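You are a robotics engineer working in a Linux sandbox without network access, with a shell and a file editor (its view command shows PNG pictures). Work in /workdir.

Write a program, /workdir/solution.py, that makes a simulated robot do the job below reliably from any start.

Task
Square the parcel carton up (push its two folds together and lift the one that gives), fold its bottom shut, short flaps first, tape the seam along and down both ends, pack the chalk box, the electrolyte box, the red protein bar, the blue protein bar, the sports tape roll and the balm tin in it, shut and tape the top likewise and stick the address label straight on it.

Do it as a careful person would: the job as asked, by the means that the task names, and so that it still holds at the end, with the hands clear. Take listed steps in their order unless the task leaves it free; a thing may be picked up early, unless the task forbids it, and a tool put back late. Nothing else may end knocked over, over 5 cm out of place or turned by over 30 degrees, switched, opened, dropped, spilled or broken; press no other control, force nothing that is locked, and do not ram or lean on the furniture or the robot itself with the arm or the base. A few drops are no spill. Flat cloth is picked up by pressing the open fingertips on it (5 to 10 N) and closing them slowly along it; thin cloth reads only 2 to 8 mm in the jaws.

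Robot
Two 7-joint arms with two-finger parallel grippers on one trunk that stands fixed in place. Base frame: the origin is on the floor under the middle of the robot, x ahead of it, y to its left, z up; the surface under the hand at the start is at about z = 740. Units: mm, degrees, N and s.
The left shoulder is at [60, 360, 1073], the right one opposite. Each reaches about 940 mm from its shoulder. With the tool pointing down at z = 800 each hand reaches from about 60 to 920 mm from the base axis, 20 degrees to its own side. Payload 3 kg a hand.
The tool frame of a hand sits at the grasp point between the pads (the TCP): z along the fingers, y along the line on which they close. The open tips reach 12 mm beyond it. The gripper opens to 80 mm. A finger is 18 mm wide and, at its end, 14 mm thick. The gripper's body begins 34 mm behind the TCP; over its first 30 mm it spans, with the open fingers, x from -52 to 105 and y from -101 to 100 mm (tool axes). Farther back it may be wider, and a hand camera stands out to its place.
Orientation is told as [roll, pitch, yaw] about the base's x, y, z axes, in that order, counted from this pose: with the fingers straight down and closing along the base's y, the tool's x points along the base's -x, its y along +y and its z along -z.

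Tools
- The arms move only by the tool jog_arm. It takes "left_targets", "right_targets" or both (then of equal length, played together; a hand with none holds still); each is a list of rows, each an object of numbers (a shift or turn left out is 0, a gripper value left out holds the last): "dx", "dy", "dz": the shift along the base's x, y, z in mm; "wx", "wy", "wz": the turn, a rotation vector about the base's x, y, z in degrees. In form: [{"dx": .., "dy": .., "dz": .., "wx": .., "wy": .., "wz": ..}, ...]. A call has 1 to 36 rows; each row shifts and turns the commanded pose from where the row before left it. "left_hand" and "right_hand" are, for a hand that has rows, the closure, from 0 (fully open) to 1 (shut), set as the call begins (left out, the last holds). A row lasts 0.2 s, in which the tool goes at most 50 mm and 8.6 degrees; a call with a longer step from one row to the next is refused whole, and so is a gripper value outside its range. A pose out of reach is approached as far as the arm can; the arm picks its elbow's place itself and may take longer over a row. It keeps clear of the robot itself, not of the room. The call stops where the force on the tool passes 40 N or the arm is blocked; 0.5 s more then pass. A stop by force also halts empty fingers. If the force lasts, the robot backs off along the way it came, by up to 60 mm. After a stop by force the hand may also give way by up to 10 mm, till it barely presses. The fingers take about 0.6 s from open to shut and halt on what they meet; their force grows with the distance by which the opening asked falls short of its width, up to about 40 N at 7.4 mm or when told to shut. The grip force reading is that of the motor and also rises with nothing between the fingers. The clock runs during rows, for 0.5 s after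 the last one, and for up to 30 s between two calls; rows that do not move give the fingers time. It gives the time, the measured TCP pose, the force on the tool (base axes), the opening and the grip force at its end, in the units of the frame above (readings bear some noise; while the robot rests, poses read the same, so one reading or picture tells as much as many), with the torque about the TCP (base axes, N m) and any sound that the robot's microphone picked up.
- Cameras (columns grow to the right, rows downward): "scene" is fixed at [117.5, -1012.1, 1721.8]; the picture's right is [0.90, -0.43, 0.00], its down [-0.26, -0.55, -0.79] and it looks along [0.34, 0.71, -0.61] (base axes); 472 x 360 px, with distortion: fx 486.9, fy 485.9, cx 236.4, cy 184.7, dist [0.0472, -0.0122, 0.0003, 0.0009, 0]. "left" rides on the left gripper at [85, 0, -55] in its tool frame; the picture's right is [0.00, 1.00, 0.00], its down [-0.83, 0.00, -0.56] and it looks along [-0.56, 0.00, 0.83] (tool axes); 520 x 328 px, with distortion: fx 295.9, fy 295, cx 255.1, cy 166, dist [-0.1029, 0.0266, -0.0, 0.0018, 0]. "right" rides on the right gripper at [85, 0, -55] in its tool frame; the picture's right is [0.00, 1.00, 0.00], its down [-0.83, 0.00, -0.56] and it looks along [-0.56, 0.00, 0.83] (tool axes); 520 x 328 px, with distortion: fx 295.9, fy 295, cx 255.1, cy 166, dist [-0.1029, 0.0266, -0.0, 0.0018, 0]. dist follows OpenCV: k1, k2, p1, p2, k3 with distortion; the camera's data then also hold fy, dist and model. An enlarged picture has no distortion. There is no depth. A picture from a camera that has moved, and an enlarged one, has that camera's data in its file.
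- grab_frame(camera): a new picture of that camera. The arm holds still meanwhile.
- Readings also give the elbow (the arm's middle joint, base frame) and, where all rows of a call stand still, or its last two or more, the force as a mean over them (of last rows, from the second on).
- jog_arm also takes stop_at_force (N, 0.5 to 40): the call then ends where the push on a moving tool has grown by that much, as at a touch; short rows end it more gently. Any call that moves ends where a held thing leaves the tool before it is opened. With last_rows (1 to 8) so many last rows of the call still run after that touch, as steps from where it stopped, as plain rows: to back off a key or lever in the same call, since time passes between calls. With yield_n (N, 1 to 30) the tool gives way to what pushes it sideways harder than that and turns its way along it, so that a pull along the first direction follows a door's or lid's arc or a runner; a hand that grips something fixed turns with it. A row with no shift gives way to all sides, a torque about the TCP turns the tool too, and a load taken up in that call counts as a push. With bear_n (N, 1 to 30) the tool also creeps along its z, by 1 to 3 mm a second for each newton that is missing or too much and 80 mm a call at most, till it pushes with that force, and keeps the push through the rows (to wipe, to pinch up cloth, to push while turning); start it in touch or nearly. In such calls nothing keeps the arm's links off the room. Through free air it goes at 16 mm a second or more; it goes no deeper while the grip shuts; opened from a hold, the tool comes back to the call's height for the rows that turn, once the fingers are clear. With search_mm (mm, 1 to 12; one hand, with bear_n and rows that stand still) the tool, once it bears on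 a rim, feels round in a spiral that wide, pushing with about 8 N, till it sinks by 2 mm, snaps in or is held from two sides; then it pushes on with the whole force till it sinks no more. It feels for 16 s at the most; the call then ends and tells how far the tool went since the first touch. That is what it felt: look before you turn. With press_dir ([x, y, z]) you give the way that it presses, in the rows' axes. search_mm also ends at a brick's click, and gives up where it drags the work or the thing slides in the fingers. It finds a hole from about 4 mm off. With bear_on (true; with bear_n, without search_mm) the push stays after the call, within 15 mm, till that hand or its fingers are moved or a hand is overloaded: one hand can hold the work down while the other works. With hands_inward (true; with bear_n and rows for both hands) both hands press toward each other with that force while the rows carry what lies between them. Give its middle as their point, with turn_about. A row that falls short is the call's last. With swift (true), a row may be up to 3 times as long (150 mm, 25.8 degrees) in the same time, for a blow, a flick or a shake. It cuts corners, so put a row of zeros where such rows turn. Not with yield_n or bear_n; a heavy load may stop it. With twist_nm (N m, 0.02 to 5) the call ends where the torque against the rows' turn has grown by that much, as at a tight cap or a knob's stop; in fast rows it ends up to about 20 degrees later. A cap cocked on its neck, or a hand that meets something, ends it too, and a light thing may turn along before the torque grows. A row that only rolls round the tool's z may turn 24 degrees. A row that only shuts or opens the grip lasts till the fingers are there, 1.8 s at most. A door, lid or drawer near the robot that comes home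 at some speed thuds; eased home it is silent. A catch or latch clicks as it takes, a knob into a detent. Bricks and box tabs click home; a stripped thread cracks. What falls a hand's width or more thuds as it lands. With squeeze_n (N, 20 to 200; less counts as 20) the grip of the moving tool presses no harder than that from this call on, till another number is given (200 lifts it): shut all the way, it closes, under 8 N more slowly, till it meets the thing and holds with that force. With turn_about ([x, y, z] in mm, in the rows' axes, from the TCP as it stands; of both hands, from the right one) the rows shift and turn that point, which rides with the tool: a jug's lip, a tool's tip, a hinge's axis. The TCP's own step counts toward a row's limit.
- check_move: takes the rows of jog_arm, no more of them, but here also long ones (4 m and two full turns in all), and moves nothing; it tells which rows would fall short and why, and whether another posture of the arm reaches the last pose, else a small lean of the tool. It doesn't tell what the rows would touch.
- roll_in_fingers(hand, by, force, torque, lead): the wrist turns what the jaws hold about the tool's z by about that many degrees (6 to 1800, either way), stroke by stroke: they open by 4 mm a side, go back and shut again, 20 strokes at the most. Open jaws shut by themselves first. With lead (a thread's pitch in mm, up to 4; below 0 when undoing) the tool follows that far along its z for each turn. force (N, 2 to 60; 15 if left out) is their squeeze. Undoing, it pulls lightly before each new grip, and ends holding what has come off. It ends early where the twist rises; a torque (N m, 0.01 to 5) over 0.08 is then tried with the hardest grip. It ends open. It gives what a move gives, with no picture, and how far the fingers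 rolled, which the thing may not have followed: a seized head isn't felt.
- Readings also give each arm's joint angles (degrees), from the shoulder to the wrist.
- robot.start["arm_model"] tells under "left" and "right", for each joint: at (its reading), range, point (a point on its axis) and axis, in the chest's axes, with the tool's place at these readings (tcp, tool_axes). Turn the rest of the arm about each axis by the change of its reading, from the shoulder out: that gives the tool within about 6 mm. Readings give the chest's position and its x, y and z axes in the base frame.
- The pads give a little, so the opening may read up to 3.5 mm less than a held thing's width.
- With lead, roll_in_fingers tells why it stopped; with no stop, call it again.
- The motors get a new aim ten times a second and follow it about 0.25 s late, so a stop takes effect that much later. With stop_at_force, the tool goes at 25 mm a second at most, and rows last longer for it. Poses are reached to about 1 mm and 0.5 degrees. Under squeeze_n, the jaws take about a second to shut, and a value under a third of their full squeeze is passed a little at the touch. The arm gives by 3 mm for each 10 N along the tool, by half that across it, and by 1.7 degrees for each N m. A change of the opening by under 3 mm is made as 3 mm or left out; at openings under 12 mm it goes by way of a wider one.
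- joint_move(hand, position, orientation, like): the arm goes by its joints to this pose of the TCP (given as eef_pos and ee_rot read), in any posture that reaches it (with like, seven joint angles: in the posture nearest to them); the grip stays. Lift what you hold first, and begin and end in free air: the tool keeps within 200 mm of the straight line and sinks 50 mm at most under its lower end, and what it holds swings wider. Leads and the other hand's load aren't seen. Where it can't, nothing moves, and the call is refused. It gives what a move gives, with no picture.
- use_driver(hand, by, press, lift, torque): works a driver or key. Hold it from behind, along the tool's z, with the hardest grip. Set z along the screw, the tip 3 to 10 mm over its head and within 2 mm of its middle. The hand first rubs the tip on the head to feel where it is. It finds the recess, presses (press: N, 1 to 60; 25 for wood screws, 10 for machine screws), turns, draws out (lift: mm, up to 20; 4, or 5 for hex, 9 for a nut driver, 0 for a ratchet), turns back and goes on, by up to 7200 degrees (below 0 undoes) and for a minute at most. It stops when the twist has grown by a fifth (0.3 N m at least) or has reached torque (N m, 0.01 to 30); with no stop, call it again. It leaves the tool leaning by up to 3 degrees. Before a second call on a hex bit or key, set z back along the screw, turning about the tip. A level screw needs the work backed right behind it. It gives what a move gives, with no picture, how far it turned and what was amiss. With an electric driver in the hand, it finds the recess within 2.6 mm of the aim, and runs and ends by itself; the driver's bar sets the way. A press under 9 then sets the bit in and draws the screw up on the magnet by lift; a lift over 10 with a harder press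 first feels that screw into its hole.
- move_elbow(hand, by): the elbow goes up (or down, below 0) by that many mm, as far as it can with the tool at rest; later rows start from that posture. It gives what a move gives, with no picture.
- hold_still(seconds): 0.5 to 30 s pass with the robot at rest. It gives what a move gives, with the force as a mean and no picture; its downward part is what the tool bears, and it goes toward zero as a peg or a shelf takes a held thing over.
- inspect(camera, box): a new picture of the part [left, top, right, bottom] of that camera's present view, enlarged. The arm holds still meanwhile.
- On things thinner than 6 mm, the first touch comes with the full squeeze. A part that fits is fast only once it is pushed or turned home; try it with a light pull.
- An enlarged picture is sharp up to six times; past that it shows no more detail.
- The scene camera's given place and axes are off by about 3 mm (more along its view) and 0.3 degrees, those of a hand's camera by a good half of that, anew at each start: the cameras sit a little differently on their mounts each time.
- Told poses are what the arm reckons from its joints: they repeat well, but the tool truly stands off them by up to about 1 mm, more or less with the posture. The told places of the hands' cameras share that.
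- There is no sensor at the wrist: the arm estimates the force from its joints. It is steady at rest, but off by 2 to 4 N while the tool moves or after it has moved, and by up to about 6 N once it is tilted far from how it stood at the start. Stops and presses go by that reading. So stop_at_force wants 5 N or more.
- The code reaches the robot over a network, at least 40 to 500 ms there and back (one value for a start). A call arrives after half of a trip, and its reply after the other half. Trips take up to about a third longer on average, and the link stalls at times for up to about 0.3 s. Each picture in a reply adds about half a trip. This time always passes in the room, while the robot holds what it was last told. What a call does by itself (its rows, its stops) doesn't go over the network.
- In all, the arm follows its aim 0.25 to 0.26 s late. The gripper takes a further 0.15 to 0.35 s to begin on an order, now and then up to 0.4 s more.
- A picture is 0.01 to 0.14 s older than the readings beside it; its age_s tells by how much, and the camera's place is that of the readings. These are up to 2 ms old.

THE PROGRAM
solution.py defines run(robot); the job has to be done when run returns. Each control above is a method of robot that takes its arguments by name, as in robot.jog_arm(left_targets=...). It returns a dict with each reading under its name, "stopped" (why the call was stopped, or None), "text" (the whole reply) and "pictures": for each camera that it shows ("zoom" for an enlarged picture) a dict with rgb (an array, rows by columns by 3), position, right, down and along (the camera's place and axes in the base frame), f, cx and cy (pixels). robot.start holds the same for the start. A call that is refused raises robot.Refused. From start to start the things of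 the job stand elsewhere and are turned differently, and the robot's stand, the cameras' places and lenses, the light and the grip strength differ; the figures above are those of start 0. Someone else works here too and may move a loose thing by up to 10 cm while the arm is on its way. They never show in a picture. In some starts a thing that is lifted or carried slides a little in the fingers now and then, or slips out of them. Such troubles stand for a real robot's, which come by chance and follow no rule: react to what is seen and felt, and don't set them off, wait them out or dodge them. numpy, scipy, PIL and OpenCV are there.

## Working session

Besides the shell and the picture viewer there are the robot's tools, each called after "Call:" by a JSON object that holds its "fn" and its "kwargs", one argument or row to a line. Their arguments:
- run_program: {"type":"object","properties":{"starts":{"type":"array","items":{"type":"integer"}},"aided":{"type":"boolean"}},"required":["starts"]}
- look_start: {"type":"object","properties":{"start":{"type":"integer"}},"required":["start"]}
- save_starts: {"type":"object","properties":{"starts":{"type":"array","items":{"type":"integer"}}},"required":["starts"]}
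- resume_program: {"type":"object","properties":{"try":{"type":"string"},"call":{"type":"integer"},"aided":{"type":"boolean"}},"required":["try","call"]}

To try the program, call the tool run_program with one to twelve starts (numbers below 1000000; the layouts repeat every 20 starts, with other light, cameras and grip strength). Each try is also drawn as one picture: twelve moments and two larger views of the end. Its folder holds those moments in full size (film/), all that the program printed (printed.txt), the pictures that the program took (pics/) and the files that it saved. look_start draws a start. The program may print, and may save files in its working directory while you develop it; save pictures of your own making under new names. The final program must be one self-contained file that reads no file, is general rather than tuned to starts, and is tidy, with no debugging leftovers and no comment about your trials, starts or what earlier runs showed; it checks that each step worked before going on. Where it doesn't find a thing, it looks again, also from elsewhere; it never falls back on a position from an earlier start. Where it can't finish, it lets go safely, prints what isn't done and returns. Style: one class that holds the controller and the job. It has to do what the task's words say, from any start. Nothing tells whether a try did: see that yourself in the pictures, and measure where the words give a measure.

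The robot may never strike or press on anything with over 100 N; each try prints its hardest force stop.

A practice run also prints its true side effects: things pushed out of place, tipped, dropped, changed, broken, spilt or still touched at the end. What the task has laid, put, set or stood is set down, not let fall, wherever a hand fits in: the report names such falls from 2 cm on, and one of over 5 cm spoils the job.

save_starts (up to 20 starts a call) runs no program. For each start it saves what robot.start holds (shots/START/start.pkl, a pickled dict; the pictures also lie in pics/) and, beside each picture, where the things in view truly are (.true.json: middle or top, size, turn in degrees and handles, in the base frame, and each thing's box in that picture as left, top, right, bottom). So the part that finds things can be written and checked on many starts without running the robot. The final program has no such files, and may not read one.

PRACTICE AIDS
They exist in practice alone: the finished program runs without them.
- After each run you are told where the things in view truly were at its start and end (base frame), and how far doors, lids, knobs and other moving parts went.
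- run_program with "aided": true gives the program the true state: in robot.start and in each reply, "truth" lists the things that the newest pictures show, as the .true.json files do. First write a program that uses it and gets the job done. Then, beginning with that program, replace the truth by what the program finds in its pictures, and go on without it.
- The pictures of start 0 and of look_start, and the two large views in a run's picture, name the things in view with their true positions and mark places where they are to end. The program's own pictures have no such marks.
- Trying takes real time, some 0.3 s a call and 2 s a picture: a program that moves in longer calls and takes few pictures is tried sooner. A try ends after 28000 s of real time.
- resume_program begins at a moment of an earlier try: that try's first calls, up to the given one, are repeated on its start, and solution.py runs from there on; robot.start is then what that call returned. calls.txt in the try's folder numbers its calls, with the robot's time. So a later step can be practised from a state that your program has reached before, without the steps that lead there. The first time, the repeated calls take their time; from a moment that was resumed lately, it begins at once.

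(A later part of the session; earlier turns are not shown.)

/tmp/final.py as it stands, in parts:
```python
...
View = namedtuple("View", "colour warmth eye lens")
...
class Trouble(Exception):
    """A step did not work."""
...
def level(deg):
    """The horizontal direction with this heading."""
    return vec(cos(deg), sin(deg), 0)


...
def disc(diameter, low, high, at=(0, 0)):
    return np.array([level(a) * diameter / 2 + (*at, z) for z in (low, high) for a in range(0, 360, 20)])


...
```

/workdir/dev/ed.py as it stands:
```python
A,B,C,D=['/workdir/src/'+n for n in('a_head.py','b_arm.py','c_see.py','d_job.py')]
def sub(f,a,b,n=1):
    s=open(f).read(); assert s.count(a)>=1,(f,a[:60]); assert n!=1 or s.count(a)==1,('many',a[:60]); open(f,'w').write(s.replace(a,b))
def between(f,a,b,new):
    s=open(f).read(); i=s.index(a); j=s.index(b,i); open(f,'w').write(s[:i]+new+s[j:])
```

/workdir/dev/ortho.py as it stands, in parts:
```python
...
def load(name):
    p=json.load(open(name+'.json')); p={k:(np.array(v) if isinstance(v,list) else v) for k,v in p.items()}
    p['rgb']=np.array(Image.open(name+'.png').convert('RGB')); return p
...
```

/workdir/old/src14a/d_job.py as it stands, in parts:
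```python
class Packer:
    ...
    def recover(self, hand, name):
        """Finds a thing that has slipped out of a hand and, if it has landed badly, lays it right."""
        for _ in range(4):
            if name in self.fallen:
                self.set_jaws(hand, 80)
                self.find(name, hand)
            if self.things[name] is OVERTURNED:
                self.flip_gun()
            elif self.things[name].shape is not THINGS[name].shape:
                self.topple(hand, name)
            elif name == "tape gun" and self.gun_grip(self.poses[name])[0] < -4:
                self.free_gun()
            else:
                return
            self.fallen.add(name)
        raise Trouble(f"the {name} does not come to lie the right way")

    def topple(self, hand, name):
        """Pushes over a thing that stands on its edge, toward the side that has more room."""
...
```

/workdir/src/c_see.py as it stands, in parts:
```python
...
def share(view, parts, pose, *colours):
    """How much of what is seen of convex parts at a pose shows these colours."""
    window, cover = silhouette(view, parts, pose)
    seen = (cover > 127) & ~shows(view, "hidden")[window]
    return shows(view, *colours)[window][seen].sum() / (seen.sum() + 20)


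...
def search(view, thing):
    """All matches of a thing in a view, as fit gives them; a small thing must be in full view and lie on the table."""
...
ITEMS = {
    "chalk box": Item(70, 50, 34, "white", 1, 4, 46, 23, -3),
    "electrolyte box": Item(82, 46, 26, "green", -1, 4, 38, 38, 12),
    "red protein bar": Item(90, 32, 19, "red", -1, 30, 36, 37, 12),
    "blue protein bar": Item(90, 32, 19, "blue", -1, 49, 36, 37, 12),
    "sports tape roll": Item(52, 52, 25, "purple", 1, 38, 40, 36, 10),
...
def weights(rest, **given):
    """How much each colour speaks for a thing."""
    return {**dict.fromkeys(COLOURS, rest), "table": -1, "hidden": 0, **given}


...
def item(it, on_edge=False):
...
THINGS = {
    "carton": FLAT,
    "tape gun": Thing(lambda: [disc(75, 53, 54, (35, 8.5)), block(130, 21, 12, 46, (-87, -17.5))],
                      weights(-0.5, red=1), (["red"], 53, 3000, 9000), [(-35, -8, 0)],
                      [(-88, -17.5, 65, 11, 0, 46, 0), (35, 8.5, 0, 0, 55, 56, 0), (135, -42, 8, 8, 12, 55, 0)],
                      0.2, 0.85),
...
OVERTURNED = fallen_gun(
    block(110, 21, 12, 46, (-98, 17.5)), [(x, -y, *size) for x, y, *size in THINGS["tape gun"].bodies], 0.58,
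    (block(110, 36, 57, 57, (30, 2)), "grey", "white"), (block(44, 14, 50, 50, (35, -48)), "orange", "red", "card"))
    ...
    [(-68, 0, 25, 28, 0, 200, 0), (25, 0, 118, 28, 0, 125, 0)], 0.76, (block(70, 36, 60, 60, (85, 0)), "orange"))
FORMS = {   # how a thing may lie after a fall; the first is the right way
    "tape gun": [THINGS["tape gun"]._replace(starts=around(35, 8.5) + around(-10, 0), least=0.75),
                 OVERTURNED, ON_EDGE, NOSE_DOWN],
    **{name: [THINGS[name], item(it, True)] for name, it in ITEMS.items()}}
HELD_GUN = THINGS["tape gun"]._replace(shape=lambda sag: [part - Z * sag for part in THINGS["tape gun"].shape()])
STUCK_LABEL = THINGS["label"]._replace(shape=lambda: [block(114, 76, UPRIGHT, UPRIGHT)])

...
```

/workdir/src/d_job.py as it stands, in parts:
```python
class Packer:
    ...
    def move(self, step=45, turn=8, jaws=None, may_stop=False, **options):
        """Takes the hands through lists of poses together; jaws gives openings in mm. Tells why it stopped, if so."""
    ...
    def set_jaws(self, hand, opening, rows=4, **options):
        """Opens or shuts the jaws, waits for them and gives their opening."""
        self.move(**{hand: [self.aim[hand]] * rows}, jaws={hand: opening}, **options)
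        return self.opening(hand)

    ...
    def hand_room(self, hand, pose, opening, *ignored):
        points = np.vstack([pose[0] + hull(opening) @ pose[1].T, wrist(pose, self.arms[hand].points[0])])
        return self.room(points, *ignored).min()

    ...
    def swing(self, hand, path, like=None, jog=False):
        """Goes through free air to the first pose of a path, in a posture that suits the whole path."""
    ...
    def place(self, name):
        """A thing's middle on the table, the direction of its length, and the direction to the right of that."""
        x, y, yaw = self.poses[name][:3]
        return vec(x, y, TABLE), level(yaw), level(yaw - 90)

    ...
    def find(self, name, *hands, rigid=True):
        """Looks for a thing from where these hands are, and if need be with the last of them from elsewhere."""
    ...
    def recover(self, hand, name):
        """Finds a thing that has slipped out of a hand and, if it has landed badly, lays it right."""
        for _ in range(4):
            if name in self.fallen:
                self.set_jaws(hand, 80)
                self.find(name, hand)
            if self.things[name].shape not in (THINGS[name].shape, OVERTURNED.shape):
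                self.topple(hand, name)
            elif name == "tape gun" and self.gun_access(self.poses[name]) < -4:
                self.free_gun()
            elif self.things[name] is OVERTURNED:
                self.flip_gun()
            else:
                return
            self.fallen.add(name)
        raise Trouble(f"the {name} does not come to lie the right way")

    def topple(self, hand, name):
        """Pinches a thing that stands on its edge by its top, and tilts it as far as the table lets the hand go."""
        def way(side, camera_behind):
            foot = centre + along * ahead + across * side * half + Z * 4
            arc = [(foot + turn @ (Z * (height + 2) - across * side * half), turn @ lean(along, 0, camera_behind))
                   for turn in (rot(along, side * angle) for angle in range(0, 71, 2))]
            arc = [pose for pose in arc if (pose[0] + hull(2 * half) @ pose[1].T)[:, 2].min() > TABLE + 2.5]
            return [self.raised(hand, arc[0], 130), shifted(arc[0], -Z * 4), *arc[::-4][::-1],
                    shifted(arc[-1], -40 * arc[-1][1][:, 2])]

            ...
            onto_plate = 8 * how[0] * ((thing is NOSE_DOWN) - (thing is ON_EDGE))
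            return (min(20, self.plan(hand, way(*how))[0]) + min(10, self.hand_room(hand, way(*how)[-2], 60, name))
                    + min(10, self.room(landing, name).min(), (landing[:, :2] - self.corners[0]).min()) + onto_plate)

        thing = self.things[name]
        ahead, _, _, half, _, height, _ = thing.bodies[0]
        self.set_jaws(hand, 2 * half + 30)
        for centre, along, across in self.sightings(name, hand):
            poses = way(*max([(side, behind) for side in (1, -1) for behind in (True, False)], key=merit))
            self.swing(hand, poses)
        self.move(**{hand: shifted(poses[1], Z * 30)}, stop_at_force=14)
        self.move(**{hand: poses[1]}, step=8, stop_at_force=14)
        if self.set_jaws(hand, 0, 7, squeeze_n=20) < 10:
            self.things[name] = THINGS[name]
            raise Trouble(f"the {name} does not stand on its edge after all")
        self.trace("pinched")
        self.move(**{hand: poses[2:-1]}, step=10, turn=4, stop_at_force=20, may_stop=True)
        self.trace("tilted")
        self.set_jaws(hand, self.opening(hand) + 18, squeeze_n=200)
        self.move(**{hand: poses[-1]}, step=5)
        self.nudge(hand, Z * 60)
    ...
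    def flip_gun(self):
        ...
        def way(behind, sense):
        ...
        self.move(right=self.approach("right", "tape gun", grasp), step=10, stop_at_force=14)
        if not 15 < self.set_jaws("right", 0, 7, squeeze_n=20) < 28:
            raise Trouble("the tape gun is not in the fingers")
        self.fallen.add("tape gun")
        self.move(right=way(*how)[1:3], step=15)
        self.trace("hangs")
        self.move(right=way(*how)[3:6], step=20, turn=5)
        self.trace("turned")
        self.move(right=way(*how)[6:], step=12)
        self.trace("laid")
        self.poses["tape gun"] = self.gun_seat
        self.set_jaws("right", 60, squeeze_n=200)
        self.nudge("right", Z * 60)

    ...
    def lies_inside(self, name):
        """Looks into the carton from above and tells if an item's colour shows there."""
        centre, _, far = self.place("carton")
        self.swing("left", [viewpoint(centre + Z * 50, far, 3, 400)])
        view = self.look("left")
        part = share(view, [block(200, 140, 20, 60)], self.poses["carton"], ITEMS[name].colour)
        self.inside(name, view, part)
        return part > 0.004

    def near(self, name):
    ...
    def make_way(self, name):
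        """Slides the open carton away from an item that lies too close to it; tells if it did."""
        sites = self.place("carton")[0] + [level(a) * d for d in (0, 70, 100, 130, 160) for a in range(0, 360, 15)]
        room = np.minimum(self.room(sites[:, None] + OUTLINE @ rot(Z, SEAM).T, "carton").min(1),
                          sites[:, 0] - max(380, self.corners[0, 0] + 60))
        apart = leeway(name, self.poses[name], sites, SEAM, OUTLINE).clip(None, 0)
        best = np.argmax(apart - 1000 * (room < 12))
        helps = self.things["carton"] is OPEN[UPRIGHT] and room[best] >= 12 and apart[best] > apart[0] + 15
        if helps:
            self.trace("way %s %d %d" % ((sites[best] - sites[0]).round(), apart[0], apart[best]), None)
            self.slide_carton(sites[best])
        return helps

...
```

View /tmp/m.png

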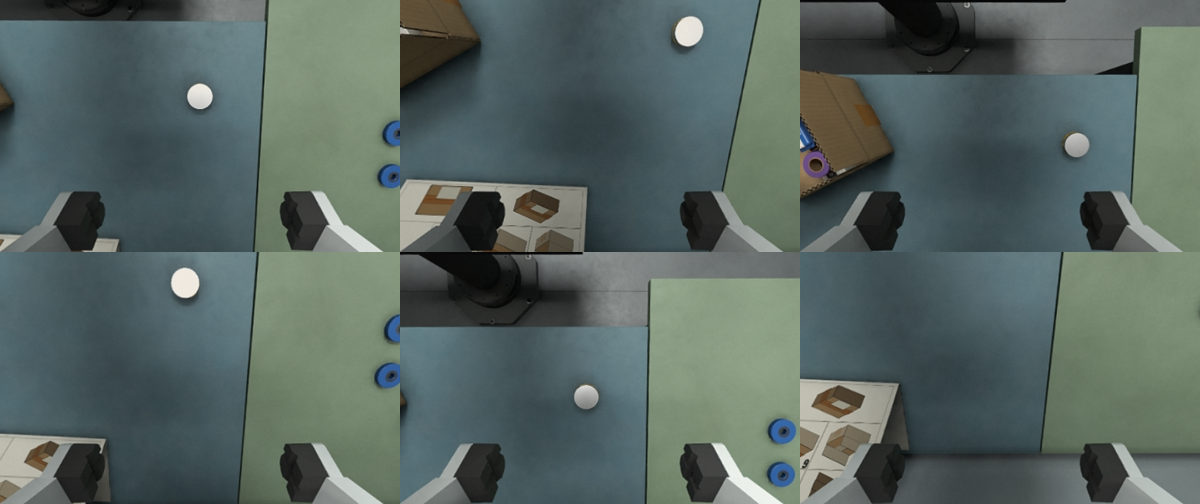

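```bash
cd /workdir && cat > /tmp/e1.py <<'EOF'
exec(open('/workdir/dev/ed.py').read())
sub(C,'''FORMS = {   # how a thing may lie after a fall; the first is the right way''','''UPTURNED_TIN = THINGS["balm tin"]._replace(weights=weights(-1, white=1, grey=1, yellow=1, black=0), least=0.8,
                                           patch=(["white", "grey"], 22, 1000, 4000))
FORMS = {   # how a thing may lie after a fall; the first is the right way''')
sub(C,'''    **{name: [THINGS[name], item(it, True)] for name, it in ITEMS.items()}}
''','''    **{name: [THINGS[name], item(it, True)] for name, it in ITEMS.items()}}
FORMS["balm tin"].append(UPTURNED_TIN)
''')
sub(D,'''        for _ in range(4):
            if name in self.fallen:
                self.set_jaws(hand, 80)
                self.find(name, hand)
            if self.things[name].shape not in (THINGS[name].shape, OVERTURNED.shape):
                self.topple(hand, name)
''','''        if self.things[name].shape is not THINGS[name].shape:
            self.fallen.add(name)
        for _ in range(5):
            if name in self.fallen:
                self.set_jaws(hand, 80)
                self.find(name, hand)
            if self.things[name].shape not in (THINGS[name].shape, OVERTURNED.shape):
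                if not self.make_way(name):
                    self.topple(hand, name)
''')
sub(D,'''for behind in (True, False)], key=merit))
            self.swing(hand, poses)
''','''for behind in (True, False)], key=merit))
            if self.hand_room(hand, poses[1], 2 * half + 30, name) < -12:
                raise Trouble(f"the hand has no room at the {name}")
            self.swing(hand, poses)
''')
sub(D,'''        self.move(right=way(*how)[6:], step=12)
''','''        self.move(right=way(*how)[6:-2], step=12)
        self.move(right=way(*how)[-2:], step=6, stop_at_force=15, may_stop=True)
''')
sub(D,'''        sites = self.place("carton")[0] + [level(a) * d for d in (0, 70, 100, 130, 160) for a in range(0, 360, 15)]
''','''        shifts = [level(a) * d for d in (70, 100, 130, 160) for a in range(0, 360, 15)]
        sites = np.vstack([self.place("carton")[0], self.site + shifts])
''')
sub(D,'''        """Looks into the carton from above and tells if an item's colour shows there."""''','''        """Looks into the carton and tells if an item's colour shows there, or the tin's bare underside on its pile."""''')
sub(D,'''        return part > 0.004
''','''        bare = share(view, [disc(46, 85, 85, (0, -35))], self.poses["carton"], "white", "grey")
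        return part > 0.004 or self.things[name] is UPTURNED_TIN and bare > 0.7
''')
EOF
python3 /tmp/e1.py; cat > dev/t_tin.py <<'EOF'
import glob,pickle,sys
from multiprocessing import Pool
exec(''.join(open(f).read() for f in sorted(glob.glob('/workdir/src/[a-y]_*.py'))))
def one(f):
    d=pickle.load(open(f,'rb')); views=[View(*v) for v in d['views']]
    ms=[m for v in views for m in search(v,UPTURNED_TIN)]
    if not ms: return (0,)
    q,p=max(ms,key=lambda m:m[0]); return (round(float(q),2),f[23:-4],*p[:2].round().astype(int).tolist())
with Pool(2) as P:
    print([(r[0],*r[2:]) for r in P.map(one,[f'/workdir/runs/100_start214/s{k}.pkl' for k in range(159,170)])])
    fs=[f.split('_')[0]+'_'+f.split('_')[1]+'.pkl' for n in('balm','sports','red','chalk') for f in glob.glob(f'/workdir/runs/099*/s*_{n}.png')]
    print(len(fs),sorted(P.map(one,fs))[-5:])
EOF
python3 dev/t_tin.py
```

```text
[(0.96, 486, 500), (0.97, 486, 500), (0.94, 486, 500), (0,), (0,), (0.86, 485, 499), (0,), (0.97, 487, 501), (0.95, 485, 501), (0.26, 857, 264), (0.0, 921, -574)]
283 [(0.72, '209/s105', 638, 349), (0.81, '200/s112', 558, -24), (0.81, '200/s113', 558, -24), (0.85, '192/s097', 617, -16), (0.87, '193/s101', 511, -33)]
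```

```bash
cd /workdir; cp -r src old/src18b; cat dev/all.sh | head -5; dev/all.sh 2>&1 | grep -ciE "trouble|error"; python3 dev/final.py && cp solution.py keep/final_18a.py
```

```text
#!/bin/bash
cd /workdir; export OMP_NUM_THREADS=1; python3 dev/fake.py 0 1 2 3 4 5 6 7 8 9 > /tmp/f1.txt 2>&1 & python3 dev/fake.py 10 11 12 13 14 15 16 17 18 19 > /tmp/f2.txt 2>&1; wait; cat /tmp/f1.txt /tmp/f2.txt | sed 's/ t[0-9]* calls.*//' | paste - - | tr -s ' \t' ' '
0
1861 lines
```

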